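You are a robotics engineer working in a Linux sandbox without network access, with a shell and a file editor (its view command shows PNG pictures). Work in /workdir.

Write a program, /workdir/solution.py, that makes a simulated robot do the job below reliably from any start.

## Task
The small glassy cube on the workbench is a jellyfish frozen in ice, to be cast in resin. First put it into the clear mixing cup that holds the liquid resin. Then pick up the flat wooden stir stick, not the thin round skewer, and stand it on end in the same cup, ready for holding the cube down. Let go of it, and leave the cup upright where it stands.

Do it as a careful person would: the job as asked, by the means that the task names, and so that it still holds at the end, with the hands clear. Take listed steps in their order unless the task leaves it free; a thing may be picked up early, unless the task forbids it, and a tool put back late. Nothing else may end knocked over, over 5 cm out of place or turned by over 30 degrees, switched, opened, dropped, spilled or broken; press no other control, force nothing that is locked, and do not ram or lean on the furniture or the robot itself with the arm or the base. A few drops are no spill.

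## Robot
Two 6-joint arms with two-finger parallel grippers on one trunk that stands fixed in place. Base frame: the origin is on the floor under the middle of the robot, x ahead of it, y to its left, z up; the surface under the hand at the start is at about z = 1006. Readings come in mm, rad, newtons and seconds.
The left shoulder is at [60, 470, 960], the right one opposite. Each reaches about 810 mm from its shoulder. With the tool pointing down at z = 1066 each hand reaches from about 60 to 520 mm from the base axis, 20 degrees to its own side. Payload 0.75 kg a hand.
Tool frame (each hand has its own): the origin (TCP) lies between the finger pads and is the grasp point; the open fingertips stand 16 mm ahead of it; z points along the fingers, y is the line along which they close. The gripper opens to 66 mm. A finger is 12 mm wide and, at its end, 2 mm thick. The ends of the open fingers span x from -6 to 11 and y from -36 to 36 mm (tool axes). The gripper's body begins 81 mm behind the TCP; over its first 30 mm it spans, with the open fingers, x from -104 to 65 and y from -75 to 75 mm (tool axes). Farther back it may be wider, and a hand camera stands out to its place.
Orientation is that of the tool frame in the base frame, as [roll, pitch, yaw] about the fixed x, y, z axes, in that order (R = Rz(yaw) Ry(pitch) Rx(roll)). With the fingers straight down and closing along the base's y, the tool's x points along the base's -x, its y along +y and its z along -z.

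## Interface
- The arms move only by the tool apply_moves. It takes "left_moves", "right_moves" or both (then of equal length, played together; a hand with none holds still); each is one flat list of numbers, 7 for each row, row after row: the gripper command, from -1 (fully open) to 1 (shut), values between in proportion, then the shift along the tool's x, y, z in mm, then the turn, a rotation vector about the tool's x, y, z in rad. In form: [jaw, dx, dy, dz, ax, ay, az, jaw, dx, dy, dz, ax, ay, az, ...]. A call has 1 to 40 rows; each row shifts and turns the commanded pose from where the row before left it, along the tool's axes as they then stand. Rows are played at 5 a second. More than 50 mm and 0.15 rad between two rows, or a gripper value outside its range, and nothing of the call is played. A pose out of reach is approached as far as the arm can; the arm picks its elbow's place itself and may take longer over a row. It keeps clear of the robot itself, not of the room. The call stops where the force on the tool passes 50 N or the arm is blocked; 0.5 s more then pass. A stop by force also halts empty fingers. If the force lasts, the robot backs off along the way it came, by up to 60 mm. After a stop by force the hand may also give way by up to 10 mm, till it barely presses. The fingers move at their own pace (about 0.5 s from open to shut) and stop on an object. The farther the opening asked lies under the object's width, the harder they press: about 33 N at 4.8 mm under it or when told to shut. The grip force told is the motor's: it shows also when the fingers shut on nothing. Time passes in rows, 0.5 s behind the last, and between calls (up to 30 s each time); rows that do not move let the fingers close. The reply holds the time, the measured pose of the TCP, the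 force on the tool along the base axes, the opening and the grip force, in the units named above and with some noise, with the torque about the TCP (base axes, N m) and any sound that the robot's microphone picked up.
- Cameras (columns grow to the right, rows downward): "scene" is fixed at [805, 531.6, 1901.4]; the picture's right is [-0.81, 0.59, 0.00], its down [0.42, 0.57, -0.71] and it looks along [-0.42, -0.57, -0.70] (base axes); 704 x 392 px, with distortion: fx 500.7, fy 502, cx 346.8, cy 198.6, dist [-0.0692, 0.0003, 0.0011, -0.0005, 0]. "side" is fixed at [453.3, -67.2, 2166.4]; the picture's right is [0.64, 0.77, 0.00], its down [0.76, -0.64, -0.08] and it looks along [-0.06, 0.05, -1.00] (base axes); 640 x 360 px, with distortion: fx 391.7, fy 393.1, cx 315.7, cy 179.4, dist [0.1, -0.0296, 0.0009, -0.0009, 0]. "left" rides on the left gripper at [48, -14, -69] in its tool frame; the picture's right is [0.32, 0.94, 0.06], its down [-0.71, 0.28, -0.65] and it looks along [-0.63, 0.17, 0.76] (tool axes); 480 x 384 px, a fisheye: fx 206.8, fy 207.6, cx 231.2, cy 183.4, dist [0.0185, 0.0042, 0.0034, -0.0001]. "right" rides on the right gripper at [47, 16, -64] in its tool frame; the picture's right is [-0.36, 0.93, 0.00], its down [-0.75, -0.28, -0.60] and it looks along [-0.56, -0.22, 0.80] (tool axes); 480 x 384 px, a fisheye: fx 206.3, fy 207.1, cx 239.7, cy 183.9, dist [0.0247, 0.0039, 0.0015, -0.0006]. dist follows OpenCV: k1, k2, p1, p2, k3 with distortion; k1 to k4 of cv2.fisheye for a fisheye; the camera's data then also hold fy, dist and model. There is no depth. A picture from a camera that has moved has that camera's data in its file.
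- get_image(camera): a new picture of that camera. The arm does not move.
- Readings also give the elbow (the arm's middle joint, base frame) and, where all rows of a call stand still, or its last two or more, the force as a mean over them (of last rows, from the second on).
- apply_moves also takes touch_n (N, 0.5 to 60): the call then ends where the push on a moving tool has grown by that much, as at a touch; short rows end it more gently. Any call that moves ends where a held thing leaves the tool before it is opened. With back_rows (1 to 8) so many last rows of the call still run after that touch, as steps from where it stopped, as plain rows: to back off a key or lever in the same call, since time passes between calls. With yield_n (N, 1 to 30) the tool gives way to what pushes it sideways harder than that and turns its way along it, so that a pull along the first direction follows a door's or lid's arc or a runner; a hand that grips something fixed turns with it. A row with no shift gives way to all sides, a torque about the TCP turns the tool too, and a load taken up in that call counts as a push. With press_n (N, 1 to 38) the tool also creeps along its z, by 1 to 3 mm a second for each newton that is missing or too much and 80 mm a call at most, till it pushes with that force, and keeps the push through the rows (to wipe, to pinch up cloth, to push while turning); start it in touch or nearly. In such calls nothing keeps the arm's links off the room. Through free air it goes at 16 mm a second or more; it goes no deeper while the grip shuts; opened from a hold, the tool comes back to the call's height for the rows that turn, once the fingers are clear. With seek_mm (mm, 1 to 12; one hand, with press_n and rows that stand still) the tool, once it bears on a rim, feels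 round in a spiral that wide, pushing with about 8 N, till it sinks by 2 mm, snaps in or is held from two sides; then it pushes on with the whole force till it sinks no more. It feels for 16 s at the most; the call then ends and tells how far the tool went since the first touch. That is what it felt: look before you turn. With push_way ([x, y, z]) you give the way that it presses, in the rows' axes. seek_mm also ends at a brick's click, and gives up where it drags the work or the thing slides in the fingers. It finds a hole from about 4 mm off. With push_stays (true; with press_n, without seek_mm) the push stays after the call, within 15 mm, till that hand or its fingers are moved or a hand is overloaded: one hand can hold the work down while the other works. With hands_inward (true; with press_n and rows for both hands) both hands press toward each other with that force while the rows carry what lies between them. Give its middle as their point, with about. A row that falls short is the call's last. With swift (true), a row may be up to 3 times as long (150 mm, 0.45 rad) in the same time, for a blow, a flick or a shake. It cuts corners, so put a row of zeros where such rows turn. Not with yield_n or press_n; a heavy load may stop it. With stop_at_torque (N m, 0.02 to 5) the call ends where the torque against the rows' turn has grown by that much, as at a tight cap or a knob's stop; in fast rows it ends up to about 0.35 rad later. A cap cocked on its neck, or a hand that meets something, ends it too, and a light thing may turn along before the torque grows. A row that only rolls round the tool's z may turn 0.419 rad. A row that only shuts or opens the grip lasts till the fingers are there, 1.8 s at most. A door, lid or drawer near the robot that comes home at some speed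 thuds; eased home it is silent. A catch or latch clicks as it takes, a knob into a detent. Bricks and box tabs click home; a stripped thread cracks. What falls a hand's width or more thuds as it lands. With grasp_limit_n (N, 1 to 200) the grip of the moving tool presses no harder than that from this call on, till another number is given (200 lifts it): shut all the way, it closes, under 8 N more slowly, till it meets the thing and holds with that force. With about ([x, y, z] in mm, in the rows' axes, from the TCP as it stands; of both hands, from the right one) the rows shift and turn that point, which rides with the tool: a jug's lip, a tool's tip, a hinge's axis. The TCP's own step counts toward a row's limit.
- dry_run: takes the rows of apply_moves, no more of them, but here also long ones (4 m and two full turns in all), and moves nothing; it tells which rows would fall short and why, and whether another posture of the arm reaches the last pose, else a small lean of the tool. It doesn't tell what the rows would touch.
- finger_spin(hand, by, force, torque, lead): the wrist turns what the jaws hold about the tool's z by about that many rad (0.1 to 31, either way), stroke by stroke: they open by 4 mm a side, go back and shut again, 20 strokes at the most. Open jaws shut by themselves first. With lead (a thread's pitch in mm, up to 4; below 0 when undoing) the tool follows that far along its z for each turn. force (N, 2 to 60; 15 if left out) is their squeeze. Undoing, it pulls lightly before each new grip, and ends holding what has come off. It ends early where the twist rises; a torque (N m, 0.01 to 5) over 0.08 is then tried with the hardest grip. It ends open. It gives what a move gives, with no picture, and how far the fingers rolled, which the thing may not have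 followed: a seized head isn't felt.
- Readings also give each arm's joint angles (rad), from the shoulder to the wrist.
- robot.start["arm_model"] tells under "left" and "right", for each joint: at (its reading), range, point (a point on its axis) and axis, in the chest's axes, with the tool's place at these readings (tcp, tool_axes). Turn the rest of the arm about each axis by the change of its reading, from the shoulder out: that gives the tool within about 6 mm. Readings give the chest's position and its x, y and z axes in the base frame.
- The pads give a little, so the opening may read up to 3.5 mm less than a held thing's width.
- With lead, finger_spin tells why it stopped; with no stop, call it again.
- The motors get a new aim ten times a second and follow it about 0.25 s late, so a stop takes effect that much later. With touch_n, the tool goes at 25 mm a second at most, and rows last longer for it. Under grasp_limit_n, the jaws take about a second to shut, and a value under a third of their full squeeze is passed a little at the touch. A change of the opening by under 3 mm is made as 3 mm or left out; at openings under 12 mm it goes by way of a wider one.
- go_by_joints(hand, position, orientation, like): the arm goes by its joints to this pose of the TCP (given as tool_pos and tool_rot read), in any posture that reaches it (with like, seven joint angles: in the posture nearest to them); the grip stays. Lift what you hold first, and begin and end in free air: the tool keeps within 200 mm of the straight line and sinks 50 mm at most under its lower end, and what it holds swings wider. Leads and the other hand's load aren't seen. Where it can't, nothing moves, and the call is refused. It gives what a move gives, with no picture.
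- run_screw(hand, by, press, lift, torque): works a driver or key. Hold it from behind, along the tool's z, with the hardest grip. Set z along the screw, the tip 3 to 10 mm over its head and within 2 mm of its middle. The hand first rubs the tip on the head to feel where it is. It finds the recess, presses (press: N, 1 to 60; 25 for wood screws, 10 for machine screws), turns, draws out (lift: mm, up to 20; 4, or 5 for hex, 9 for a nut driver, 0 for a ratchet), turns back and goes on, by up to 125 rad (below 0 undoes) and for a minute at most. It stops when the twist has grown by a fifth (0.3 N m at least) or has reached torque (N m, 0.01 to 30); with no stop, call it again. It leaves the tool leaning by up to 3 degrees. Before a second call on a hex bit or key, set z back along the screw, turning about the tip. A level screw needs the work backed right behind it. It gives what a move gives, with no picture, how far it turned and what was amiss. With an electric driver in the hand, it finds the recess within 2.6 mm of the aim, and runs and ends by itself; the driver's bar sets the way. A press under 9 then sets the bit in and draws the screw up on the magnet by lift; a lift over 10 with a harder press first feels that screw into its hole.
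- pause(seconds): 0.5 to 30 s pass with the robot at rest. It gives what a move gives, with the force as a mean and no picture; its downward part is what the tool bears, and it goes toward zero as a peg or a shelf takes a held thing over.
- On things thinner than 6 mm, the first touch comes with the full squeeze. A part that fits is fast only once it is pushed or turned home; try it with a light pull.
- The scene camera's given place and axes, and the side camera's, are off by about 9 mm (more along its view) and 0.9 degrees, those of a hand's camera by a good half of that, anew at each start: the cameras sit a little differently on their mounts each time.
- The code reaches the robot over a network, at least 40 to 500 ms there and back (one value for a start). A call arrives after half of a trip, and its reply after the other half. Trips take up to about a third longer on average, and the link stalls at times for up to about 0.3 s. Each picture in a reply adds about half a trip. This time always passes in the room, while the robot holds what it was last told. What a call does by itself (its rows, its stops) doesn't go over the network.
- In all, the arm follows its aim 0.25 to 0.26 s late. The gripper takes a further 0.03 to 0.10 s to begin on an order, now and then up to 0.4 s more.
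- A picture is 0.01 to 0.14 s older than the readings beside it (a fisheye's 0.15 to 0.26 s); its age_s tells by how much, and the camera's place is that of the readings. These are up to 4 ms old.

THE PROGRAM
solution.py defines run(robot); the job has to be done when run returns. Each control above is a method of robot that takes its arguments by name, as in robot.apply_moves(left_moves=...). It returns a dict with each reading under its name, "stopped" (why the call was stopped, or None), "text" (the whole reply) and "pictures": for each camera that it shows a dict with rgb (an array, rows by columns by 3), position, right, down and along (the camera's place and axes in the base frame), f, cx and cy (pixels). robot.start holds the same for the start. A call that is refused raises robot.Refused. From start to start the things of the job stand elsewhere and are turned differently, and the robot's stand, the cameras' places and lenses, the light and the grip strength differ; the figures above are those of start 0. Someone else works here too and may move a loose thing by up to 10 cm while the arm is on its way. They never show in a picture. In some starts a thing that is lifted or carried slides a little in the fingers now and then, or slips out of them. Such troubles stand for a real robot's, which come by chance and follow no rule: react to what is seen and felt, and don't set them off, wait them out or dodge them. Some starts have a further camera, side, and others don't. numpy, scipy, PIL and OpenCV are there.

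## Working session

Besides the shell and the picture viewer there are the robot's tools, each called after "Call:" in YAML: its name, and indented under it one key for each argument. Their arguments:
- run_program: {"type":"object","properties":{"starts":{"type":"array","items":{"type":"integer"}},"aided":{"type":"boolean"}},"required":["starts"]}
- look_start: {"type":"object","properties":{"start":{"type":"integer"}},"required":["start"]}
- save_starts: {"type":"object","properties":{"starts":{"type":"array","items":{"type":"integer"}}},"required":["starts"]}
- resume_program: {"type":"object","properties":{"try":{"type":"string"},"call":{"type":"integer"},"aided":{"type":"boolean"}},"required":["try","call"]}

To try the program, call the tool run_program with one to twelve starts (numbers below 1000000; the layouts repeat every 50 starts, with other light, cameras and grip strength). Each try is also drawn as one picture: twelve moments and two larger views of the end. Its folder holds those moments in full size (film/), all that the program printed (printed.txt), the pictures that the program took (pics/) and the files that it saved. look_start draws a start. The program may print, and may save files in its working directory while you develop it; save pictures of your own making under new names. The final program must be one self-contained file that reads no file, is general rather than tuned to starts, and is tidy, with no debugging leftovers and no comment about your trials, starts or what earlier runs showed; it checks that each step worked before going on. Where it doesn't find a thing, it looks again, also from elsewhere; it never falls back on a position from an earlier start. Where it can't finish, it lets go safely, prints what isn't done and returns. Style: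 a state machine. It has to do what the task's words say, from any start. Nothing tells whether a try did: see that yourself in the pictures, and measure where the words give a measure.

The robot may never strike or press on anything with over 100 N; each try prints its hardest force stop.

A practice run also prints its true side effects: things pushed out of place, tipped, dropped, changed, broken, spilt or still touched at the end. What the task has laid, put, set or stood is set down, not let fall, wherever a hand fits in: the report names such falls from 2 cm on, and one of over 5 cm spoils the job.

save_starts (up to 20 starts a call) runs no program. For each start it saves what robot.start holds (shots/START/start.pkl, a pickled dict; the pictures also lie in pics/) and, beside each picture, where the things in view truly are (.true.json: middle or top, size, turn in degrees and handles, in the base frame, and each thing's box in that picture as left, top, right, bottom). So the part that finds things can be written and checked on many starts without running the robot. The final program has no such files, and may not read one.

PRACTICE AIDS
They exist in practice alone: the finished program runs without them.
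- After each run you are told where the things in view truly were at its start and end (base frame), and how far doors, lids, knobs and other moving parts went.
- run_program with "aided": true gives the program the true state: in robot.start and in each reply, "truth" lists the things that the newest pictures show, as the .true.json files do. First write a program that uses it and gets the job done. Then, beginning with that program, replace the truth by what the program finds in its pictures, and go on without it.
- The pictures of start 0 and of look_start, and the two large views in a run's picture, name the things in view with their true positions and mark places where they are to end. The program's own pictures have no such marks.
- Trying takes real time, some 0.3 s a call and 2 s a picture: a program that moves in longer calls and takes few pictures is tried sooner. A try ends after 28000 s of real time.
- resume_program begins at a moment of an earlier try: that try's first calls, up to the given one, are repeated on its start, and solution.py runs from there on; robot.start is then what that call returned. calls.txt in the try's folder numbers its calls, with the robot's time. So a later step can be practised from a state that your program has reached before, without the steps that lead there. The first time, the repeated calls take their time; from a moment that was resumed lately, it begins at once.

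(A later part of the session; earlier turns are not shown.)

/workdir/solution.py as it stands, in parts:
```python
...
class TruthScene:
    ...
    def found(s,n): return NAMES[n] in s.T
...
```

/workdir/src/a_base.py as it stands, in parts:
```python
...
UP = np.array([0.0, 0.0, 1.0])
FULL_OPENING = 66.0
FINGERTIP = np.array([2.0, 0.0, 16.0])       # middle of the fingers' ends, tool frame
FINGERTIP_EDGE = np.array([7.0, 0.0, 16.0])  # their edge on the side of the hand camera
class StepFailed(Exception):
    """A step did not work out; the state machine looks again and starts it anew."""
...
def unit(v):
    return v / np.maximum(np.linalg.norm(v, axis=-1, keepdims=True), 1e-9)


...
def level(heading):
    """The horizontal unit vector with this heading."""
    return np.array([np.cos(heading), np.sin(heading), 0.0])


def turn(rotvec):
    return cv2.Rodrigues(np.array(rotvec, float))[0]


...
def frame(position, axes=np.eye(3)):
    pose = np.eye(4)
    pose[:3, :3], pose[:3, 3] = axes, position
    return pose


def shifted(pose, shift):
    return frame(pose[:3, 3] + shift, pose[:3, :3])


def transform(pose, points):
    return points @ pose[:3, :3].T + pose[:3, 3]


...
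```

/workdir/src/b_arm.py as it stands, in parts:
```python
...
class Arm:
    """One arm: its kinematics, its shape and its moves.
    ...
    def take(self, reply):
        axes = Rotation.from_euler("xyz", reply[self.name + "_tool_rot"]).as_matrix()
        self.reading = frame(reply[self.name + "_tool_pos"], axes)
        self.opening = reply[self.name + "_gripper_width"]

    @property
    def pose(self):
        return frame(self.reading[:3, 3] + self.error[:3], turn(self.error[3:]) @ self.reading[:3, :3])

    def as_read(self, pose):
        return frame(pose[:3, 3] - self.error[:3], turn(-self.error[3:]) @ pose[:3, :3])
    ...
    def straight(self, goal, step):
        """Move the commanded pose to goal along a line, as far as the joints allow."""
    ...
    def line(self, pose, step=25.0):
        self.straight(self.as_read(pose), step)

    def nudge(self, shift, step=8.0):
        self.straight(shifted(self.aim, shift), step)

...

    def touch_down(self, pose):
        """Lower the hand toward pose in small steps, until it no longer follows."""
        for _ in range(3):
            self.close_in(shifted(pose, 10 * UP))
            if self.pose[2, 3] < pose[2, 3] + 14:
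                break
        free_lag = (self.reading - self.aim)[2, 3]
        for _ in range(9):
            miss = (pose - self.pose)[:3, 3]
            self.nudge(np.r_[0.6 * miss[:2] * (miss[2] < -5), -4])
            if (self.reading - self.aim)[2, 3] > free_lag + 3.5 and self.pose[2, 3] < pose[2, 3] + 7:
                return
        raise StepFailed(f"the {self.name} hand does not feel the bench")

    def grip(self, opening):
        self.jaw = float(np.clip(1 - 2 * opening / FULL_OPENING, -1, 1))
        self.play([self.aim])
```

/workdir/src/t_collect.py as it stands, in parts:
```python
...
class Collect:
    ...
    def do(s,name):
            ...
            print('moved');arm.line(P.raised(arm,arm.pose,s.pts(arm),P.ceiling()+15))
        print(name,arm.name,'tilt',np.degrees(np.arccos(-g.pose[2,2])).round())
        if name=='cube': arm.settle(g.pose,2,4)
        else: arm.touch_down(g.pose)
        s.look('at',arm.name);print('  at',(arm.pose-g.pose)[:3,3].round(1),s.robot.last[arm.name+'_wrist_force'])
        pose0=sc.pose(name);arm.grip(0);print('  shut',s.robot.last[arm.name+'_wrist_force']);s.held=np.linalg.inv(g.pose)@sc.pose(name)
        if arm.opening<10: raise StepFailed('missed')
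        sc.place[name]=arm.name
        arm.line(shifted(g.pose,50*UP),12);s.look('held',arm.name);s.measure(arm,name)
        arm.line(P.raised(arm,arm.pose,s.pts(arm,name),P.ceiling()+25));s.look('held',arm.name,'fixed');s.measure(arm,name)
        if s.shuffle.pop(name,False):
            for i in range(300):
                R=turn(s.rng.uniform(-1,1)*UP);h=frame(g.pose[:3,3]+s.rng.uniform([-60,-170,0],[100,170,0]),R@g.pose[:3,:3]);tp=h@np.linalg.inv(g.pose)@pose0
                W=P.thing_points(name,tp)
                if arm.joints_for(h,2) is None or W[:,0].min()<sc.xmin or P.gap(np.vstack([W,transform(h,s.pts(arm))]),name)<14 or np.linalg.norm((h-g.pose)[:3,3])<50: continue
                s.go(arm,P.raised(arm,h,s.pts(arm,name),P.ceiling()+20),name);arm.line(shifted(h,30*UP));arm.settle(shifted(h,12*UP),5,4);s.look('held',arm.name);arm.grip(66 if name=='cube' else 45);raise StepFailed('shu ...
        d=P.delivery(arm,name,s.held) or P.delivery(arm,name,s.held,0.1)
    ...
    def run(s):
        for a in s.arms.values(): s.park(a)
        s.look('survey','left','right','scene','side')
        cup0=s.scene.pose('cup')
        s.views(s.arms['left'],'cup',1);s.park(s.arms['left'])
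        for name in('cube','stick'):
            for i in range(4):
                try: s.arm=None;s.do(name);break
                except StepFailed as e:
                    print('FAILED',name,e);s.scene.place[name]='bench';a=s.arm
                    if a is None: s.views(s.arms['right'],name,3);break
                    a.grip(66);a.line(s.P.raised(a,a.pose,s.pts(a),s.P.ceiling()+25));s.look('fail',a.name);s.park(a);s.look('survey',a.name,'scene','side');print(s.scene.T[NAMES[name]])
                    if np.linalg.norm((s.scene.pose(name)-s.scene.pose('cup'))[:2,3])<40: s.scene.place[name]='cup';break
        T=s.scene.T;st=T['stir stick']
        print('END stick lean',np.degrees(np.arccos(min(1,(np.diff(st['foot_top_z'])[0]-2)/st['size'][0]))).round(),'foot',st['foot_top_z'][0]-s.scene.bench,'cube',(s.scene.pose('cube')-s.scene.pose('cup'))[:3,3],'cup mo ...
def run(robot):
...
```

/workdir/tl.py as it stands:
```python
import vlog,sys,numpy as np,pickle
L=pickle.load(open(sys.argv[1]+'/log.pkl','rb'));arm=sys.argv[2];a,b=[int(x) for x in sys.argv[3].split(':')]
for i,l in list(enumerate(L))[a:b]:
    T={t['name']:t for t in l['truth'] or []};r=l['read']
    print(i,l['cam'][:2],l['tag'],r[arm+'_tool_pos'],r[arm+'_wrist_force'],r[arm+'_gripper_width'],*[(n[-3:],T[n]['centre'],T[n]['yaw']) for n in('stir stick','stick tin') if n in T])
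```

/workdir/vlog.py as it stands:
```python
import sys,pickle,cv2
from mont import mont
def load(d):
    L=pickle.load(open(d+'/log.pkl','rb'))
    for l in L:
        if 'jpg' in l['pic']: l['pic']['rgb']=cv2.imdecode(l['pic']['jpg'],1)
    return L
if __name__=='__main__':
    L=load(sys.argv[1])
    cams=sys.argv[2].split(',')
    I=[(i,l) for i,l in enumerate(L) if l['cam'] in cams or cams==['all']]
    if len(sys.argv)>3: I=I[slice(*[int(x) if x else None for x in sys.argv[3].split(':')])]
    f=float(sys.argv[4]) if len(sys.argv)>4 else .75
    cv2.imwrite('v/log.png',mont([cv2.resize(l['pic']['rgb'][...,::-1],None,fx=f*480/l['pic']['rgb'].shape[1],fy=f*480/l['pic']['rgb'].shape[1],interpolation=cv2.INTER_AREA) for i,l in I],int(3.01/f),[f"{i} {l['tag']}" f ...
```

Call:
run_program:
  starts: [0,1,2,3,4,5,6,7,9,10,11,23]
  aided: true

```text
start 0: the program ran to its end; ended at 182 s after 157 calls; force stops 0; side effects: none; picture: runs/011_start0/film.png
truly, at the start (base frame, mm): jellyfish ice cube middle [408.0, 140.0, 1026.0], turned -10.0 degrees; mixing cup middle [580.0, 105.0, 1072.0], turned 33.0 degrees; stir stick middle [590.0, -217.0, 1008.0], turned -98.0 degrees; kitchen scale tare button middle [597.0, 448.0, 1026.0], slid to -0.0 (shut 0.0, open 2.0); sanding block middle [622.0, -528.0, 1021.0], turned -129.0 degrees; stick tin middle [536.0, -208.0, 1063.0], turned -116.0 degrees; measuring beaker middle [566.0, 717.0, 1043.0], turned -79.0 degrees; sanding block middle [649.0, -367.0, 1021.0], turned -60.0 degrees; ice cube mould middle [630.0, 642.0, 1033.0], turned -59.0 degrees; kitchen scale middle [703.0, 452.0, 1015.0], turned -120.0 degrees
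truly, at the end (base frame, mm): mixing cup middle [580.0, 105.0, 1072.0], turned 33.0 degrees; stir stick middle [552.0, 90.0, 1110.0], turned -109.0 degrees; stick tin middle [536.0, -208.0, 1063.0], turned -116.0 degrees; kitchen scale tare button middle [597.0, 448.0, 1026.0], slid to -0.0 (shut 0.0, open 2.0)
truly, parts that move: kitchen scale tare button slides from 0 (shut) to 2 (open) mm: -0 at the start, -0 to -0 on the way, -0 at the end

start 1: the program ran to its end; ended at 209 s after 203 calls; force stops 0; side effects: none; picture: runs/011_start1/film.png
truly, at the start (base frame, mm): jellyfish ice cube middle [440.0, 158.0, 931.0], turned -31.0 degrees; mixing cup middle [604.0, -2.0, 973.0], turned 135.0 degrees; stir stick middle [600.0, -241.0, 915.0], turned -108.0 degrees; kitchen scale tare button middle [542.0, 373.0, 932.0], slid to -0.0 (shut 0.0, open 2.0); sanding block middle [610.0, -381.0, 927.0], turned -94.0 degrees; sanding block middle [621.0, -532.0, 927.0], turned -121.0 degrees; stick tin middle [547.0, -227.0, 965.0], turned -79.0 degrees; kitchen scale middle [633.0, 403.0, 922.0], turned -104.0 degrees; vent valve middle [543.0, -795.0, 1070.0], turned to 0.0 degrees (shut 0.0, open 90.0); ice cube mould middle [646.0, 574.0, 940.0], turned -70.0 degrees; vacuum chamber lid middle [649.0, -700.0, 1080.0], turned to -0.0 degrees (shut 0.0, open 105.0)
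truly, at the end (base frame, mm): mixing cup middle [604.0, -2.0, 973.0], turned 135.0 degrees; stir stick middle [580.0, -13.0, 1004.0], turned 167.0 degrees; kitchen scale tare button middle [542.0, 373.0, 932.0], slid to -0.0 (shut 0.0, open 2.0); stick tin middle [547.0, -227.0, 965.0], turned -79.0 degrees
truly, parts that move: kitchen scale tare button slides from 0 (shut) to 2 (open) mm: -0 at the start, -0 to -0 on the way, -0 at the end; vent valve turns from 0 (shut) to 90 (open) degrees: 0 at the start, 0 to 0 on the way, 0 at the end; vacuum chamber lid turns from 0 (shut) to 105 (open) degrees: -0 at the start, -0 to -0 on the way, -0 at the end; curing box drawer slides from 0 (shut) to 117 (open) mm: 0 at the start, 0 to 0 on the way, 0 at the end; curing box start button slides from 0 (shut) to 2 (open) mm: -0 at the start, -0 to -0 on the way, -0 at the end; pump valve turns from 0 (shut) to 90 (open) degrees: 0 at the start, 0 to 0 on the way, 0 at the end

start 2: the program ran to its end; ended at 335 s after 240 calls; force stops 0; side effects: none; picture: runs/011_start2/film.png
truly, at the start (base frame, mm): jellyfish ice cube middle [455.0, 163.0, 839.0], turned 94.0 degrees; mixing cup middle [569.0, 64.0, 880.0], turned 73.0 degrees; stir stick middle [542.0, -205.0, 822.0], turned -101.0 degrees; stick tin middle [493.0, -190.0, 872.0], turned -65.0 degrees; blue dye bottle cap middle [619.0, 142.0, 904.0], turned -129.0 degrees; blue dye bottle middle [619.0, 142.0, 864.0], turned -129.0 degrees
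truly, at the end (base frame, mm): jellyfish ice cube middle [580.0, 69.0, 898.0], turned 40.0 degrees; mixing cup middle [569.0, 64.0, 880.0], turned 73.0 degrees; stir stick middle [547.0, 49.0, 913.0], turned 175.0 degrees; stick tin middle [486.0, -187.0, 872.0], turned -63.0 degrees; sanding block middle [563.0, -344.0, 833.0], turned -117.0 degrees; sanding block middle [562.0, -469.0, 833.0], turned -136.0 degrees
truly, parts that move: kitchen scale tare button slides from 0 (shut) to 2 (open) mm: -0 at the start, -0 to -0 on the way, -0 at the end; vacuum chamber lid turns from 0 (shut) to 105 (open) degrees: -0 at the start, -0 to -0 on the way, -0 at the end; curing box drawer slides from 0 (shut) to 118 (open) mm: 0 at the start, 0 to 0 on the way, 0 at the end; curing box start button slides from 0 (shut) to 1 (open) mm: -0 at the start, -0 to -0 on the way, -0 at the end; vent valve turns from 0 (shut) to 90 (open) degrees: 0 at the start, 0 to 0 on the way, 0 at the end

start 3: the program ran to its end; ended at 177 s after 161 calls; force stops 0; side effects: none; picture: runs/011_start3/film.png
truly, at the start (base frame, mm): jellyfish ice cube middle [550.0, 49.0, 1006.0], turned 40.0 degrees; mixing cup middle [491.0, -140.0, 1051.0], turned -99.0 degrees; stir stick middle [475.0, -298.0, 988.0], turned -97.0 degrees; stick tin middle [424.0, -297.0, 1043.0], turned -90.0 degrees; sanding block middle [498.0, -446.0, 1001.0], turned -97.0 degrees; sanding block middle [480.0, -609.0, 1001.0], turned -88.0 degrees; hard felt polishing block middle [562.0, -557.0, 1003.0], turned -71.0 degrees; tongs middle [618.0, -358.0, 1001.0], turned -58.0 degrees; bamboo skewer middle [616.0, -245.0, 988.0], turned -23.0 degrees
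truly, at the end (base frame, mm): jellyfish ice cube middle [506.0, -142.0, 1063.0], turned 82.0 degrees; mixing cup middle [491.0, -140.0, 1051.0], turned -99.0 degrees; stir stick middle [460.0, -139.0, 1088.0], turned 137.0 degrees; stick tin middle [423.0, -297.0, 1043.0], turned -90.0 degrees; sanding block middle [498.0, -446.0, 1001.0], turned -97.0 degrees; sanding block middle [480.0, -609.0, 1001.0], turned -88.0 degrees
truly, parts that move: kitchen scale tare button slides from 0 (shut) to 2 (open) mm: -0 at the start, -0 to -0 on the way, -0 at the end

start 4: the program ran to its end; ended at 226 s after 197 calls; force stops 0; side effects: none; picture: runs/011_start4/film.png
truly, at the start (base frame, mm): jellyfish ice cube middle [348.0, 191.0, 893.0], turned 43.0 degrees; mixing cup middle [457.0, 103.0, 939.0], turned -100.0 degrees; stir stick middle [450.0, -95.0, 875.0], turned -107.0 degrees; sanding block middle [447.0, -439.0, 886.0], turned -55.0 degrees; stick tin middle [382.0, -87.0, 931.0], turned -92.0 degrees; hard felt polishing block middle [546.0, -395.0, 888.0], turned -86.0 degrees; vent valve middle [550.0, -722.0, 1025.0], turned to 0.0 degrees (shut 0.0, open 90.0); sanding block middle [510.0, -235.0, 886.0], turned -58.0 degrees; vacuum chamber lid middle [676.0, -625.0, 1035.0], turned to -0.0 degrees (shut 0.0, open 105.0); pump valve middle [552.0, -806.0, 1025.0], turned to 0.0 degrees (shut 0.0, open 90.0)
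truly, at the end (base frame, mm): mixing cup middle [457.0, 102.0, 939.0], turned -99.0 degrees; stir stick middle [433.0, 80.0, 979.0], turned 179.0 degrees; sanding block middle [447.0, -439.0, 886.0], turned -55.0 degrees; stick tin middle [382.0, -87.0, 931.0], turned -92.0 degrees; sanding block middle [510.0, -235.0, 886.0], turned -58.0 degrees; hard felt polishing block middle [546.0, -395.0, 888.0], turned -86.0 degrees
truly, parts that move: vent valve turns from 0 (shut) to 90 (open) degrees: 0 at the start, 0 to 0 on the way, 0 at the end; vacuum chamber lid turns from 0 (shut) to 105 (open) degrees: -0 at the start, -0 to -0 on the way, -0 at the end; pump valve turns from 0 (shut) to 90 (open) degrees: 0 at the start, 0 to 0 on the way, 0 at the end; kitchen scale tare button slides from 0 (shut) to 2 (open) mm: -0 at the start, -0 to -0 on the way, -0 at the end

start 5: the program ran to its end; ended at 352 s after 256 calls; force stops 0; side effects: none; picture: runs/011_start5/film.png
truly, at the start (base frame, mm): jellyfish ice cube middle [410.0, 192.0, 929.0], turned 47.0 degrees; mixing cup middle [550.0, 116.0, 971.0], turned 47.0 degrees; stir stick middle [496.0, -158.0, 912.0], turned -178.0 degrees; kitchen scale tare button middle [607.0, 431.0, 929.0], slid to -0.0 (shut 0.0, open 2.0); ice cube mould middle [541.0, 687.0, 935.0], turned -46.0 degrees; measuring beaker middle [494.0, 750.0, 944.0], turned -94.0 degrees; sanding block middle [626.0, -366.0, 924.0], turned -36.0 degrees; spare mixing cup middle [640.0, 331.0, 974.0], turned -80.0 degrees; kitchen scale middle [649.0, 519.0, 919.0], turned -58.0 degrees; distilled water bottle cap middle [603.0, 800.0, 1100.0], turned -101.0 degrees
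truly, at the end (base frame, mm): jellyfish ice cube middle [562.0, 122.0, 988.0], turned 35.0 degrees; mixing cup middle [550.0, 116.0, 971.0], turned 47.0 degrees; stir stick middle [526.0, 103.0, 1004.0], turned -111.0 degrees; spare mixing cup middle [640.0, 331.0, 974.0], turned -80.0 degrees
truly, parts that move: kitchen scale tare button slides from 0 (shut) to 2 (open) mm: -0 at the start, -0 to -0 on the way, -0 at the end; resin pump slides from 0 (shut) to 30 (open) mm: -0 at the start, -0 to -0 on the way, -0 at the end; vacuum chamber lid turns from 0 (shut) to 105 (open) degrees: -0 at the start, -0 to -0 on the way, -0 at the end; vent valve turns from 0 (shut) to 90 (open) degrees: 0 at the start, 0 to 0 on the way, 0 at the end; curing box drawer slides from 0 (shut) to 120 (open) mm: 0 at the start, 0 to 0 on the way, 0 at the end

start 6: the program ran to its end; ended at 175 s after 162 calls; force stops 0; side effects: none; picture: runs/011_start6/film.png
truly, at the start (base frame, mm): jellyfish ice cube middle [376.0, -123.0, 1036.0], turned 129.0 degrees; mixing cup middle [628.0, -209.0, 1083.0], turned 84.0 degrees; stir stick middle [456.0, -433.0, 1018.0], turned -98.0 degrees; stick tin middle [401.0, -413.0, 1074.0], turned -80.0 degrees; sanding block middle [536.0, -626.0, 1031.0], turned -113.0 degrees; sanding block middle [427.0, -746.0, 1031.0], turned -127.0 degrees; bamboo skewer middle [614.0, -350.0, 1018.0], turned -3.0 degrees; tongs middle [647.0, -515.0, 1031.0], turned 0.0 degrees; hard felt polishing block middle [610.0, -703.0, 1033.0], turned -123.0 degrees
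truly, at the end (base frame, mm): jellyfish ice cube middle [642.0, -212.0, 1091.0], turned -16.0 degrees; mixing cup middle [628.0, -208.0, 1083.0], turned 84.0 degrees; stir stick middle [616.0, -187.0, 1121.0], turned 67.0 degrees; stick tin middle [401.0, -413.0, 1074.0], turned -80.0 degrees; bamboo skewer middle [614.0, -350.0, 1018.0], turned -3.0 degrees
truly, parts that move: kitchen scale tare button slides from 0 (shut) to 2 (open) mm: -0 at the start, -0 to -0 on the way, -0 at the end

start 7: the program ran to its end; ended at 251 s after 207 calls; force stops 0; side effects: none; picture: runs/011_start7/film.png
truly, at the start (base frame, mm): jellyfish ice cube middle [378.0, 176.0, 1000.0], turned 122.0 degrees; mixing cup middle [441.0, -11.0, 1046.0], turned -88.0 degrees; stir stick middle [466.0, -204.0, 982.0], turned -86.0 degrees; sanding block middle [494.0, -431.0, 994.0], turned -126.0 degrees; kitchen scale tare button middle [548.0, 471.0, 1000.0], slid to -0.0 (shut 0.0, open 2.0); stick tin middle [402.0, -211.0, 1038.0], turned -107.0 degrees; sanding block middle [551.0, -546.0, 994.0], turned -36.0 degrees; kitchen scale middle [641.0, 524.0, 989.0], turned -93.0 degrees; tongs middle [604.0, -236.0, 996.0], turned -53.0 degrees; hard felt polishing block middle [693.0, -452.0, 997.0], turned -119.0 degrees; ice cube mould middle [613.0, 724.0, 1006.0], turned -97.0 degrees; spare mixing cup middle [700.0, 349.0, 1049.0], turned -12.0 degrees; blue dye bottle cap middle [640.0, 191.0, 1093.0], turned -71.0 degrees
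truly, at the end (base frame, mm): jellyfish ice cube middle [440.0, -15.0, 1054.0], turned 116.0 degrees; mixing cup middle [441.0, -11.0, 1046.0], turned -88.0 degrees; stir stick middle [454.0, -201.0, 982.0], turned -89.0 degrees; stick tin middle [402.0, -211.0, 1038.0], turned -107.0 degrees; sanding block middle [494.0, -431.0, 994.0], turned -126.0 degrees; kitchen scale tare button middle [548.0, 471.0, 1000.0], slid to -0.0 (shut 0.0, open 2.0); blue dye bottle cap middle [640.0, 191.0, 1093.0], turned -71.0 degrees; sanding block middle [551.0, -546.0, 994.0], turned -36.0 degrees
truly, parts that move: kitchen scale tare button slides from 0 (shut) to 2 (open) mm: -0 at the start, -0 to -0 on the way, -0 at the end

start 9: the program ran to its end; ended at 378 s after 247 calls; force stops 0; side effects: none; picture: runs/011_start9/film.png
truly, at the start (base frame, mm): jellyfish ice cube middle [397.0, -201.0, 929.0], turned 114.0 degrees; mixing cup middle [716.0, -385.0, 975.0], turned -175.0 degrees; stir stick middle [430.0, -589.0, 911.0], turned 84.0 degrees; stick tin middle [516.0, -608.0, 966.0], turned -51.0 degrees
truly, at the end (base frame, mm): jellyfish ice cube middle [729.0, -389.0, 984.0], turned -7.0 degrees; mixing cup middle [716.0, -385.0, 975.0], turned -175.0 degrees; stir stick middle [685.0, -389.0, 1011.0], turned -131.0 degrees; stick tin middle [516.0, -608.0, 966.0], turned -51.0 degrees
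truly, parts that move: kitchen scale tare button slides from 0 (shut) to 2 (open) mm: -0 at the start, -0 to -0 on the way, -0 at the end; dial turns from 0 (shut) to 355 (open) degrees: 0 at the start, 0 to 0 on the way, 0 at the end

start 10: the program ran to its end; ended at 224 s after 205 calls; force stops 0; side effects: none; picture: runs/011_start10/film.png
truly, at the start (base frame, mm): jellyfish ice cube middle [421.0, 173.0, 932.0], turned -122.0 degrees; mixing cup middle [437.0, -1.0, 978.0], turned -71.0 degrees; stir stick middle [451.0, -190.0, 914.0], turned -101.0 degrees; sanding block middle [480.0, -374.0, 926.0], turned -45.0 degrees; sanding block middle [552.0, -481.0, 926.0], turned -48.0 degrees; stick tin middle [383.0, -189.0, 970.0], turned -53.0 degrees; kitchen scale tare button middle [613.0, 526.0, 932.0], slid to -0.0 (shut 0.0, open 2.0); hard felt polishing block middle [641.0, -408.0, 928.0], turned -147.0 degrees; spare mixing cup middle [681.0, 348.0, 976.0], turned -27.0 degrees
truly, at the end (base frame, mm): jellyfish ice cube middle [447.0, 3.0, 986.0], turned -146.0 degrees; mixing cup middle [437.0, -1.0, 978.0], turned -71.0 degrees; stir stick middle [446.0, -26.0, 1032.0], turned -29.0 degrees; stick tin middle [383.0, -189.0, 970.0], turned -53.0 degrees; sanding block middle [480.0, -374.0, 926.0], turned -45.0 degrees; sanding block middle [552.0, -481.0, 926.0], turned -48.0 degrees
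truly, parts that move: kitchen scale tare button slides from 0 (shut) to 2 (open) mm: -0 at the start, -0 to -0 on the way, -0 at the end; vacuum chamber lid turns from 0 (shut) to 105 (open) degrees: -0 at the start, -0 to -0 on the way, -0 at the end

start 11: the program ran to its end; ended at 169 s after 160 calls; force stops 0; side effects: stick pot tipped; stick pot was pushed out of place; stick pot is still touched; picture: runs/011_start11/film.png
truly, at the start (base frame, mm): jellyfish ice cube middle [322.0, 111.0, 884.0], turned -41.0 degrees; mixing cup middle [357.0, -72.0, 925.0], turned -73.0 degrees; stir stick middle [344.0, -248.0, 868.0], turned -93.0 degrees; stick tin middle [296.0, -238.0, 918.0], turned -148.0 degrees; bamboo skewer middle [466.0, -176.0, 868.0], turned 21.0 degrees; sanding block middle [373.0, -399.0, 879.0], turned -82.0 degrees; tongs middle [554.0, -288.0, 881.0], turned -54.0 degrees; hard felt polishing block middle [469.0, -448.0, 881.0], turned -83.0 degrees; ice cube mould middle [616.0, 553.0, 890.0], turned -25.0 degrees; sanding block middle [391.0, -516.0, 879.0], turned -99.0 degrees
truly, at the end (base frame, mm): jellyfish ice cube middle [363.0, -65.0, 944.0], turned -51.0 degrees; mixing cup middle [357.0, -72.0, 925.0], turned -73.0 degrees; stir stick middle [336.0, -87.0, 959.0], turned 177.0 degrees; sanding block middle [373.0, -399.0, 879.0], turned -82.0 degrees; stick tin middle [179.0, -232.0, 868.0], turned -151.0 degrees; sanding block middle [391.0, -516.0, 879.0], turned -99.0 degrees; hard felt polishing block middle [469.0, -448.0, 881.0], turned -83.0 degrees; bamboo skewer middle [466.0, -176.0, 868.0], turned 21.0 degrees; tongs middle [554.0, -288.0, 881.0], turned -54.0 degrees
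truly, parts that move: kitchen scale tare button slides from 0 (shut) to 2 (open) mm: -0 at the start, -0 to -0 on the way, -0 at the end

start 23: the program ran to its end; ended at 269 s after 242 calls; force stops 0; side effects: none; picture: runs/011_start23/film.png
truly, at the start (base frame, mm): jellyfish ice cube middle [549.0, 120.0, 937.0], turned 94.0 degrees; mixing cup middle [623.0, -113.0, 983.0], turned 76.0 degrees; stir stick middle [453.0, -281.0, 919.0], turned -108.0 degrees; stick tin middle [395.0, -276.0, 974.0], turned -77.0 degrees; sanding block middle [434.0, -611.0, 930.0], turned -75.0 degrees; sanding block middle [536.0, -487.0, 930.0], turned -118.0 degrees; tongs middle [588.0, -352.0, 933.0], turned -66.0 degrees; hard felt polishing block middle [580.0, -624.0, 932.0], turned -86.0 degrees
truly, at the end (base frame, mm): mixing cup middle [621.0, -113.0, 983.0], turned 75.0 degrees; stir stick middle [589.0, -120.0, 1021.0], turned 150.0 degrees; stick tin middle [395.0, -276.0, 974.0], turned -77.0 degrees; sanding block middle [536.0, -487.0, 930.0], turned -118.0 degrees; tongs middle [588.0, -352.0, 933.0], turned -66.0 degrees; sanding block middle [434.0, -611.0, 930.0], turned -75.0 degrees
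truly, parts that move: kitchen scale tare button slides from 0 (shut) to 2 (open) mm: -0 at the start, -0 to -0 on the way, -0 at the end; vacuum chamber lid turns from 0 (shut) to 105 (open) degrees: -0 at the start, -0 to -0 on the way, -0 at the end
```

```bash
cd /workdir; cat > outs.sh <<'E'
for d in runs/$1*; do echo -n "== ${d#runs/}: "; grep -v -e '   cube' -e 'stick pitch' -e "^{" -e '   in ' $d/out.txt | cut -c1-${2:-150} | sed -e 's/\.[0-9]*//g' -e 's/  */ /g' | tr '\n' '|'; echo; done
E
bash outs.sh 011; python3 tl.py runs/011_start11 right 28:60 | cut -c1-170 | awk 'NR%2==0'
```

```text
== 011_start0: cube left tilt 25| at [-1 -0 2] [8, -11, 2]| shut [6, -10, 2]|stick right tilt 16| at [-0 0 -3] [28, 5, 10]| shut [9, 1, 0]|END stick lean 23 foot 7 cube [13 5 8] cup moved [0 0]|
== 011_start1: cube left tilt 25| at [ 1 -0 -1] [2, -2, 6]| shut [-3, 3, 1]|stick right tilt 11| at [ 1 -0 0] [16, 3, 16]| shut [-4, 0, 9]|FAILED stick shuffled|stick right tilt 30| at [0 0 2] [14, -6, 16]| shut [20, -5, 16]|END stick lean 26 foot 5 cube [12 5 17] cup moved [0 0]|
== 011_start10: cube left tilt 21| at [-0 0 2] [-4, 2, 2]| shut [-3, 1, 4]|stick right tilt 30| at [ 0 0 -0] [1, -4, 16]| shut [9, -1, 15]|FAILED stick shuffled|stick right tilt 30| at [ 1 -0 -1] [-3, -3, 14]| shut [-0, -1, 9]|END stick lean 28 foot 27 cube [10 4 8] cup moved [0 0]|
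== 011_start11: cube right tilt 21| at [-0 -1 3] [-4, -11, -6]| shut [8, 21, 2]|stick right tilt 25| at [-0 0 5] [-2, -3, 19]| shut [-12, -4, 18]|END stick lean 27 foot 8 cube [ 6 7 19] cup moved [0 0]|
== 011_start2: cube left tilt 25| at [-0 -1 0] [3, -4, 5]| shut [-2, 2, 3]|stick right tilt 11|FAILED stick the right hand does not feel the bench|stick right tilt 11| at [ 0 -0 -0] [4, -0, 16]| shut [-6, -3, 11]|FAILED stick shuffled|stick right tilt 25| at [0 1 4] [0, -1, 14]| shut [-6, -1, 14]|END stick lean 26 foot 6 cube [11 5 17] cup moved [0 0]|
== 011_start23: cube left tilt 21| at [-0 1 2 ] [27, -23, 5]| shut [3, -3, 0]|relay|FAILED cube relayed|cube right tilt 25| at [ 0 -0 0] [1, 4, 8]| shut [-0, -0, 4]|stick right tilt 30| at [ 1 -0 3] [3, -5, 21]| shut [-12, -3, 18]|FAILED stick shuffled|stick right tilt 30| at [0 0 1] [-8, -7, 30]| shut [-13, 1, 24]|END stick lean 23 foot 6 cube [13 3 8] cup moved [-2 0]|
== 011_start3: cube right tilt 53| at [-1 -0 2 ] [4, 5, -2]| shut [-0, 0, 0]|stick right tilt 11| at [ 0 -0 0] [9, 1, 5]| shut [11, 2, 8]|END stick lean 24 foot 7 cube [15 -2 12] cup moved [0 0]|
== 011_start4: cube left tilt 21| at [ 0 -1 -0] [2, 0, 7]| shut [-2, 3, 2]|FAILED cube shuffled|cube left tilt 21| at [ 1 0 -2] [-1, 1, 3]| shut [0, -1, 5]|stick right tilt 30| at [ 0 -0 2] [-0, -2, 14]| shut [-5, -1, 10]|END stick lean 23 foot 7 cube [12 9 9] cup moved [ 0 -1]|
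== 011_start5: cube left tilt 21| at [-1 0 -0] [0, -2, 6]| shut [-4, 2, 2]|FAILED cube shuffled|cube left tilt 21| at [-0 0 3] [-12, 16, -3]| shut [-2, 4, 2]|stick right tilt 30| at [0 1 1] [-1, 5, 18]| shut [-0, 1, 12]|FAILED stick shuffled|stick right tilt 30| at [ 1 0 -2] [-0, -0, 20]| shut [-3, -3, 11]|END stick lean 25 foot 5 cube [12 6 16] cup moved [0 0]|
== 011_start6: cube right tilt 16| at [-0 -1 -0] [11, 15, 6]| shut [10, 11, 3]|stick right tilt 30| at [-1 1 -6] [12, -5, 10]| shut [11, -4, 8]|END stick lean 23 foot 7 cube [14 -4 8] cup moved [0 1]|
== 011_start7: cube left tilt 25| at [-0 0 2] [-4, 2, 2]| shut [-6, 7, 0]|stick right tilt 30| at [-0 -0 4] [13, 2, 4]| shut [10, 1, 4]|FAILED stick missed|stick right tilt 30| at [-1 -0 5] [14, 3, 4]| shut [17, 3, 3]|FAILED stick missed|stick right tilt 30| at [-0 -0 4] [6, 0, 4]| shut [2, 0, 4]|FAILED stick missed|stick right tilt 30| at [-0 -0 6] [4, 0, 6]| shut [3, 0, 4]|FAILED stick missed|END stick lean 89 foot 0 cube [-1 -4 8] cup moved [0 0]|
== 011_start9: cube right tilt 21| at [ 0 -1 -2] [3, 2, 4]| shut [-0, 1, 3]|FAILED cube shuffled|cube right tilt 21| at [ 0 -0 -0] [1, 1, 5]| shut [4, 3, 7]|stick right tilt 30| at [ 1 -0 1 ] [2, 3, 13]| shut [5, 3, 11]|FAILED stick shuffled|stick right tilt 30| at [1 0 2] [-2, 4, 18]| shut [-0, 3, 11]|END stick lean 23 foot 5 cube [13 -4 9] cup moved [0 0]|
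29 si survey [278.9, -351.6, 1196.1] [-7.6, 2.4, -11.4] 65.7 ('ick', [344.0, -248.0, 868.0], -93.0) ('tin', [296.0, -238.0, 918.0], -148.0)
31 ri view [293.9, -278.3, 1119.7] [-7.9, -8.0, -10.5] 65.7 ('ick', [344.0, -248.0, 868.0], -93.0) ('tin', [296.0, -238.0, 918.0], -148.0)
33 si high [340.2, -316.7, 1031.2] [-1.0, 1.2, 5.4] 35.7 ('ick', [344.0, -248.0, 868.0], -93.0) ('tin', [296.0, -238.0, 918.0], -148.0)
35 ri low [340.9, -316.8, 914.7] [2.0, -1.0, 7.1] 35.7 ('ick', [344.0, -248.0, 868.0], -93.0) ('tin', [296.0, -238.0, 918.0], -148.0)
37 ri held [338.0, -315.7, 926.2] [1.7, 1.6, -10.2] 19.4 ('ick', [335.0, -246.0, 904.0], -91.0) ('tin', [179.0, -232.0, 868.0], -151.0)
39 si held [339.1, -313.3, 1042.6] [2.1, 1.8, -8.8] 19.4 ('ick', [340.0, -245.0, 1019.0], -92.0) ('tin', [179.0, -232.0, 868.0], -151.0)
41 le way [308.2, -255.8, 1167.1] [3.6, 0.8, -6.4] 19.4 ('ick', [279.0, -222.0, 1113.0], -37.0) ('tin', [179.0, -232.0, 868.0], -151.0)
43 ri cupview [222.1, -153.7, 1177.8] [-1.4, -9.7, -6.7] 19.4 ('ick', [209.0, -162.0, 1113.0], 30.0) ('tin', [179.0, -232.0, 868.0], -151.0)
45 le cupview [222.1, -153.7, 1177.8] [-1.4, -9.7, -6.7] 19.4 ('ick', [209.0, -162.0, 1113.0], 30.0) ('tin', [179.0, -232.0, 868.0], -151.0)
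47 le entry [326.9, -93.0, 1168.6] [-2.3, 1.4, 6.1] 19.4 ('ick', [340.0, -72.0, 1104.0], -141.0) ('tin', [179.0, -232.0, 868.0], -151.0)
49 ri in [326.7, -94.0, 1130.0] [1.0, -1.9, 3.4] 19.4 ('ick', [344.0, -79.0, 1067.0], 149.0) ('tin', [179.0, -232.0, 868.0], -151.0)
51 le in [305.8, -109.9, 1097.3] [3.0, 13.1, 2.0] 19.4 ('ick', [325.0, -94.0, 1035.0], 157.0) ('tin', [179.0, -232.0, 868.0], -151.0)
53 si in [311.8, -103.3, 1026.1] [-2.1, -5.9, 4.1] 19.4 ('ick', [328.0, -82.0, 963.0], 161.0) ('tin', [179.0, -232.0, 868.0], -151.0)
55 ri out [279.5, -124.5, 1060.0] [6.5, 11.9, -1.9] 45.2 ('ick', [335.0, -87.0, 959.0], 176.0) ('tin', [179.0, -232.0, 868.0], -151.0)
57 ri view [283.0, -79.0, 1144.6] [-5.9, -13.0, -7.0] 66.1 ('ick', [335.0, -87.0, 959.0], 177.0) ('tin', [179.0, -232.0, 868.0], -151.0)
59 le survey [285.3, -351.0, 1194.7] [11.0, 4.6, 9.3] 66.1 ('ick', [336.0, -87.0, 959.0], 177.0) ('tin', [179.0, -232.0, 868.0], -151.0)
```

View /workdir/runs/011_start11/film.png

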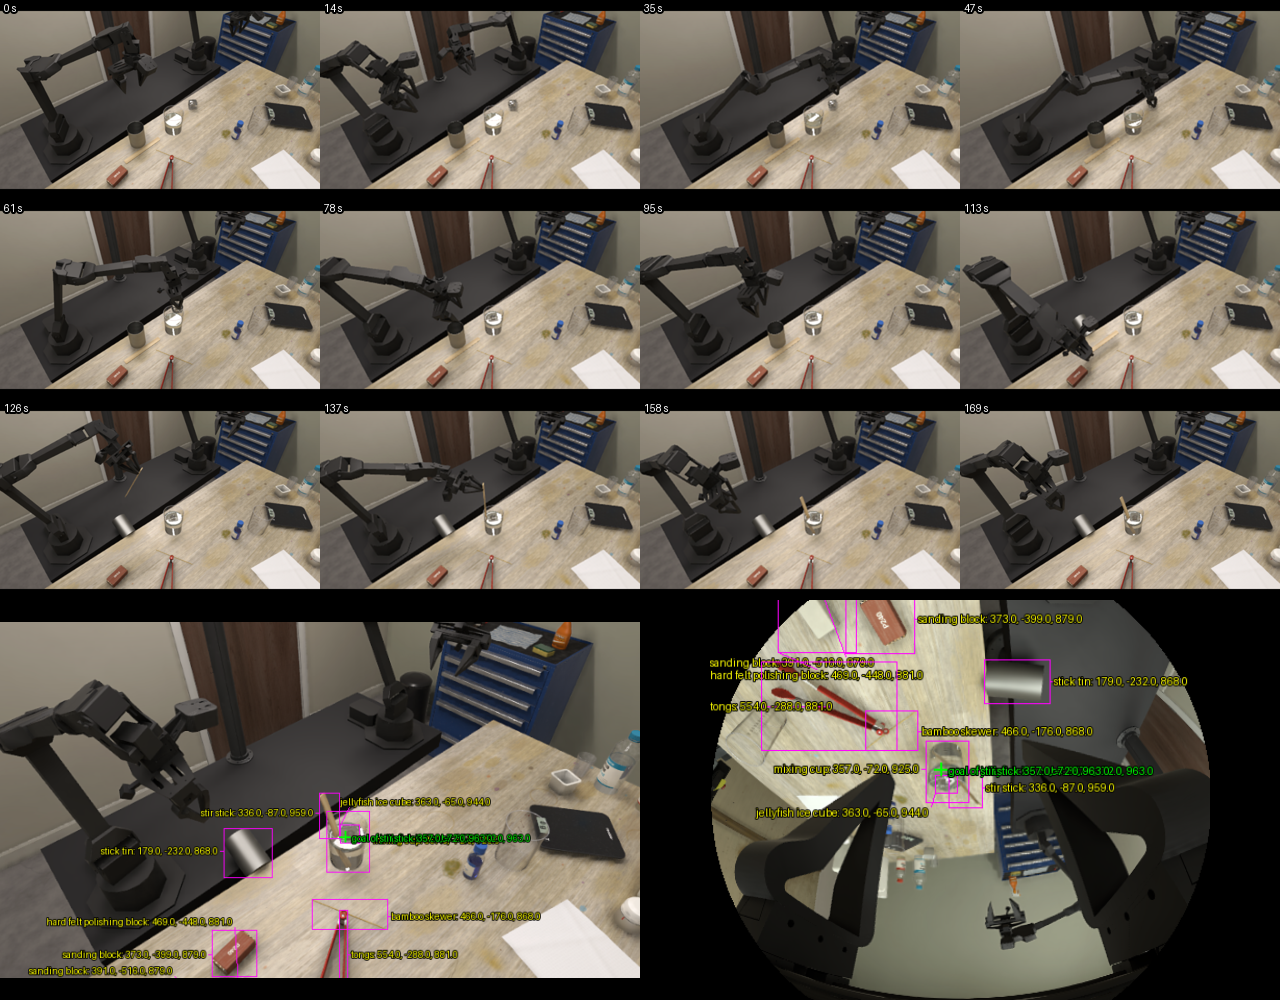

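```bash
cd /workdir && python3 tl.py runs/011_start11 right 35:38 | cut -c1-170; python3 - <<'E'
import pickle,glob,numpy as np
for d in sorted(glob.glob('runs/01[01]*')):
    L=pickle.load(open(d+'/log.pkl','rb'));o=''
    for l in L:
        if l['tag'] in('mid','low','at') and l['cam']=='right' and l['read']['right_gripper_width']<50:
            r=l['read'];p=np.array(r['right_tool_pos'])-[60,-470,960];q=r['right_joint angles'][0];ax=np.array([np.sin(q),-np.cos(q),0])
            t=(np.cross(p,r['right_mean force'])+1000*np.array(r['right_moment']))@ax/np.hypot(*p[:2])
            o+=f" {l['tag']} {t:.1f}"
    print(d[5:],o)
E
```

```text
35 ri low [340.9, -316.8, 914.7] [2.0, -1.0, 7.1] 35.7 ('ick', [344.0, -248.0, 868.0], -93.0) ('tin', [296.0, -238.0, 918.0], -148.0)
36 ri at [340.2, -317.0, 890.2] [-2.3, -3.9, 19.3] 36.5 ('ick', [344.0, -248.0, 868.0], -93.0) ('tin', [296.0, -238.0, 918.0], -148.0)
37 ri held [338.0, -315.7, 926.2] [1.7, 1.6, -10.2] 19.4 ('ick', [335.0, -246.0, 904.0], -91.0) ('tin', [179.0, -232.0, 868.0], -151.0)
010_start113  mid 5.0 low 5.4 at 21.1
010_start73  mid 5.8 low 5.9 at 31.6 mid 5.9 low 5.8 at 32.4 mid 5.4 low 5.6 at 30.0 mid 2.5 low 5.9 at 31.6
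010_start78  mid 3.0 low 5.5 at 18.0
010_start80  low -5.3 mid -4.8 low 1.5 at 10.5
010_start82 
010_start84  low -6.6 low -6.3 mid 6.2 low -6.1 at 1.7 mid -6.0 low 5.6 at 11.5
011_start0  mid 1.5 low 3.2 at 6.5
011_start1  mid 6.6 low 5.3 at 16.5 mid 4.2 low 5.4 at 16.5
011_start10  mid 5.6 low 6.5 at 14.5 mid 5.9 low 5.3 at 14.2
011_start11  mid 5.0 low 5.8 at 16.1
011_start2  mid 5.0 low 5.8 mid 5.3 low 5.4 at 16.2 mid 5.4 low 5.7 at 13.4
011_start23  mid 4.8 low 5.6 at 18.2 mid 5.9 low 6.4 at 25.8
011_start3  mid 2.0 low 3.8 at 4.3
011_start4  mid 5.7 low 5.9 at 12.0
011_start5  mid 6.0 low 5.1 at 16.7 mid 6.3 low 6.5 at 18.1
011_start6  mid -0.5 low -0.5 at 6.4
011_start7  mid -0.0 low -1.9 at 1.8 mid -0.0 low -1.6 at 1.2 mid 0.2 low -0.7 at 3.4 mid 0.6 low -0.6 at 4.2
011_start9  mid 4.9 low 0.3 at 11.8 mid 5.6 low 5.3 at 17.2
```

```bash
cd /workdir && python3 - <<'E'
import pickle,glob,numpy as np
for d in sorted(glob.glob('runs/01[01]*')):
    L=pickle.load(open(d+'/log.pkl','rb'));o=''
    for a in('left','right'):
      T=[]
      for l in L:
        if l['tag'] not in('at','sweep') :
            r=l['read'];p=np.array(r[a+'_tool_pos'])-[60,-470 if a=='right' else 470,960];q=r[a+'_joint angles'][0];ax=np.array([np.sin(q),-np.cos(q),0])
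            T.append(((np.cross(p,r[a+'_mean force'])+1000*np.array(r[a+'_moment']))@ax/np.hypot(*p[:2]),np.hypot(*p[:2])))
      T=np.array(T);T=T[T[:,1]>280]
      if len(T): o+=f" {a} {T[:,0].min():.1f} {T[:,0].max():.1f} (r {T[T[:,0].argmax(),1]:.0f})"
    print(d[5:],o)
E
```

```text
010_start113  left -5.2 2.3 (r 408) right -6.6 5.4 (r 507)
010_start73  left -3.4 1.4 (r 602) right -9.1 6.1 (r 384)
010_start78  left -6.6 1.9 (r 706) right -9.5 8.6 (r 772)
010_start80  right -8.2 5.7 (r 457)
010_start82  left -8.0 9.7 (r 586)
010_start84  right -9.0 6.2 (r 522)
011_start0  left -2.8 2.4 (r 585) right -7.5 5.1 (r 675)
011_start1  left -2.7 1.5 (r 353) right -8.6 7.0 (r 501)
011_start10  left -3.1 2.2 (r 601) right -9.5 6.5 (r 425)
011_start11  left 2.1 2.1 (r 508) right -9.0 5.8 (r 320)
011_start2  left -2.2 3.5 (r 349) right -8.7 7.4 (r 684)
011_start23  left -5.5 2.1 (r 609) right -9.3 7.5 (r 330)
011_start3  left 1.2 1.2 (r 551) right -10.5 7.3 (r 306)
011_start4  left -3.7 2.6 (r 387) right -8.6 5.9 (r 472)
011_start5  left -2.6 3.5 (r 362) right -9.5 6.6 (r 387)
011_start6  left -0.5 -0.5 (r 607) right -8.7 6.3 (r 350)
011_start7  left -3.9 3.6 (r 432) right -6.0 4.2 (r 449)
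011_start9  right -8.7 5.6 (r 394)
```

```bash
cd /workdir && python3 - <<'E'
b=open('src/b_arm.py').read()
a=b.index('    def touch_down');e=b.index('    def grip(')
b=b[:a]+'''    def touch_down(self, pose):
        """Lower the hand toward pose in small steps, until the bench pushes back."""
        for _ in range(20):
            miss = (pose - self.pose)[:3, 3]
            if self.support > (FRICTION if miss[2] > -3 else 1.6 * FRICTION):
                break
            self.nudge(np.r_[0.6 * miss[:2] * (miss[2] < -5), min(miss[2] + 9, -3.5)])
        if abs(self.pose[2, 3] - pose[2, 3]) > 12:
            raise StepFailed(f"the {self.name} hand does not feel the bench where it should be")

'''+b[e:]
b=b.replace('''        self.opening = reply[self.name + "_gripper_width"]
''','''        self.opening = reply[self.name + "_gripper_width"]
        # The upward push on the hand that would account for the torque at the shoulder.
        lever = self.reading[:3, 3] - self.shoulder
        torque = np.cross(lever, reply[self.name + "_wrist_force"]) + 1e3 * np.array(reply[self.name + "_moment"])
        axis = np.cross(level(reply[self.name + "_joint angles"][0]), UP)
        self.support = torque @ axis / max(np.hypot(*lever[:2]), 100.0)
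''')
open('src/b_arm.py','w').write(b)
a=open('src/a_base.py').read()
if 'FRICTION' not in a:
    a=a.replace("FINGERTIP = np","FRICTION = 11.0                              # N; the joints' friction reads as less than this\nFINGERTIP = np",1)
    open('src/a_base.py','w').write(a)
c=open('src/t_collect.py').read()
c=c.replace('''        arm.line(shifted(g.pose,50*UP),12);''','''        if name=='stick' and sc.found('tin'):
            v=(sc.pose('tin')-g.pose)[:3,3];u=unit((pose0-g.pose)[:3,3]*[1,1,0]);side=np.cross(u,v)[2]
            if abs(side)<75:
                R=turn(-np.sign(side)*.12*UP);tip=transform(g.pose,FINGERTIP);M=frame(tip-R@tip,R);arm.straight(shifted(M@arm.aim,6*UP),3);g=g._replace(pose=M@g.pose)
        arm.line(shifted(g.pose,50*UP),12);''')
c=c.replace("'cup moved',","'tin moved',s.scene.found('tin') and tin0 is not None and (s.scene.pose('tin')-tin0)[:2,3],'cup moved',").replace("cup0=s.scene.pose('cup')","cup0=s.scene.pose('cup');tin0=s.scene.pose('tin') if s.scene.found('tin') else None")
open('src/t_collect.py','w').write(c)
E
cat src/{a_base,b_arm,d_plan,t_truth,t_collect}.py > solution.py; python3 plantest.py 7 | cut -c1-150
```

```text
 7 | cube l cost  39 tilt  25 q6  0.40 drop  36 tilts [44, 35]| stick r cost  22 tilt  30 q6 -1.57 leans [6, 6, 6, 6, 6, 6] [-0.67  0.5  -2.39] 1.6s
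```

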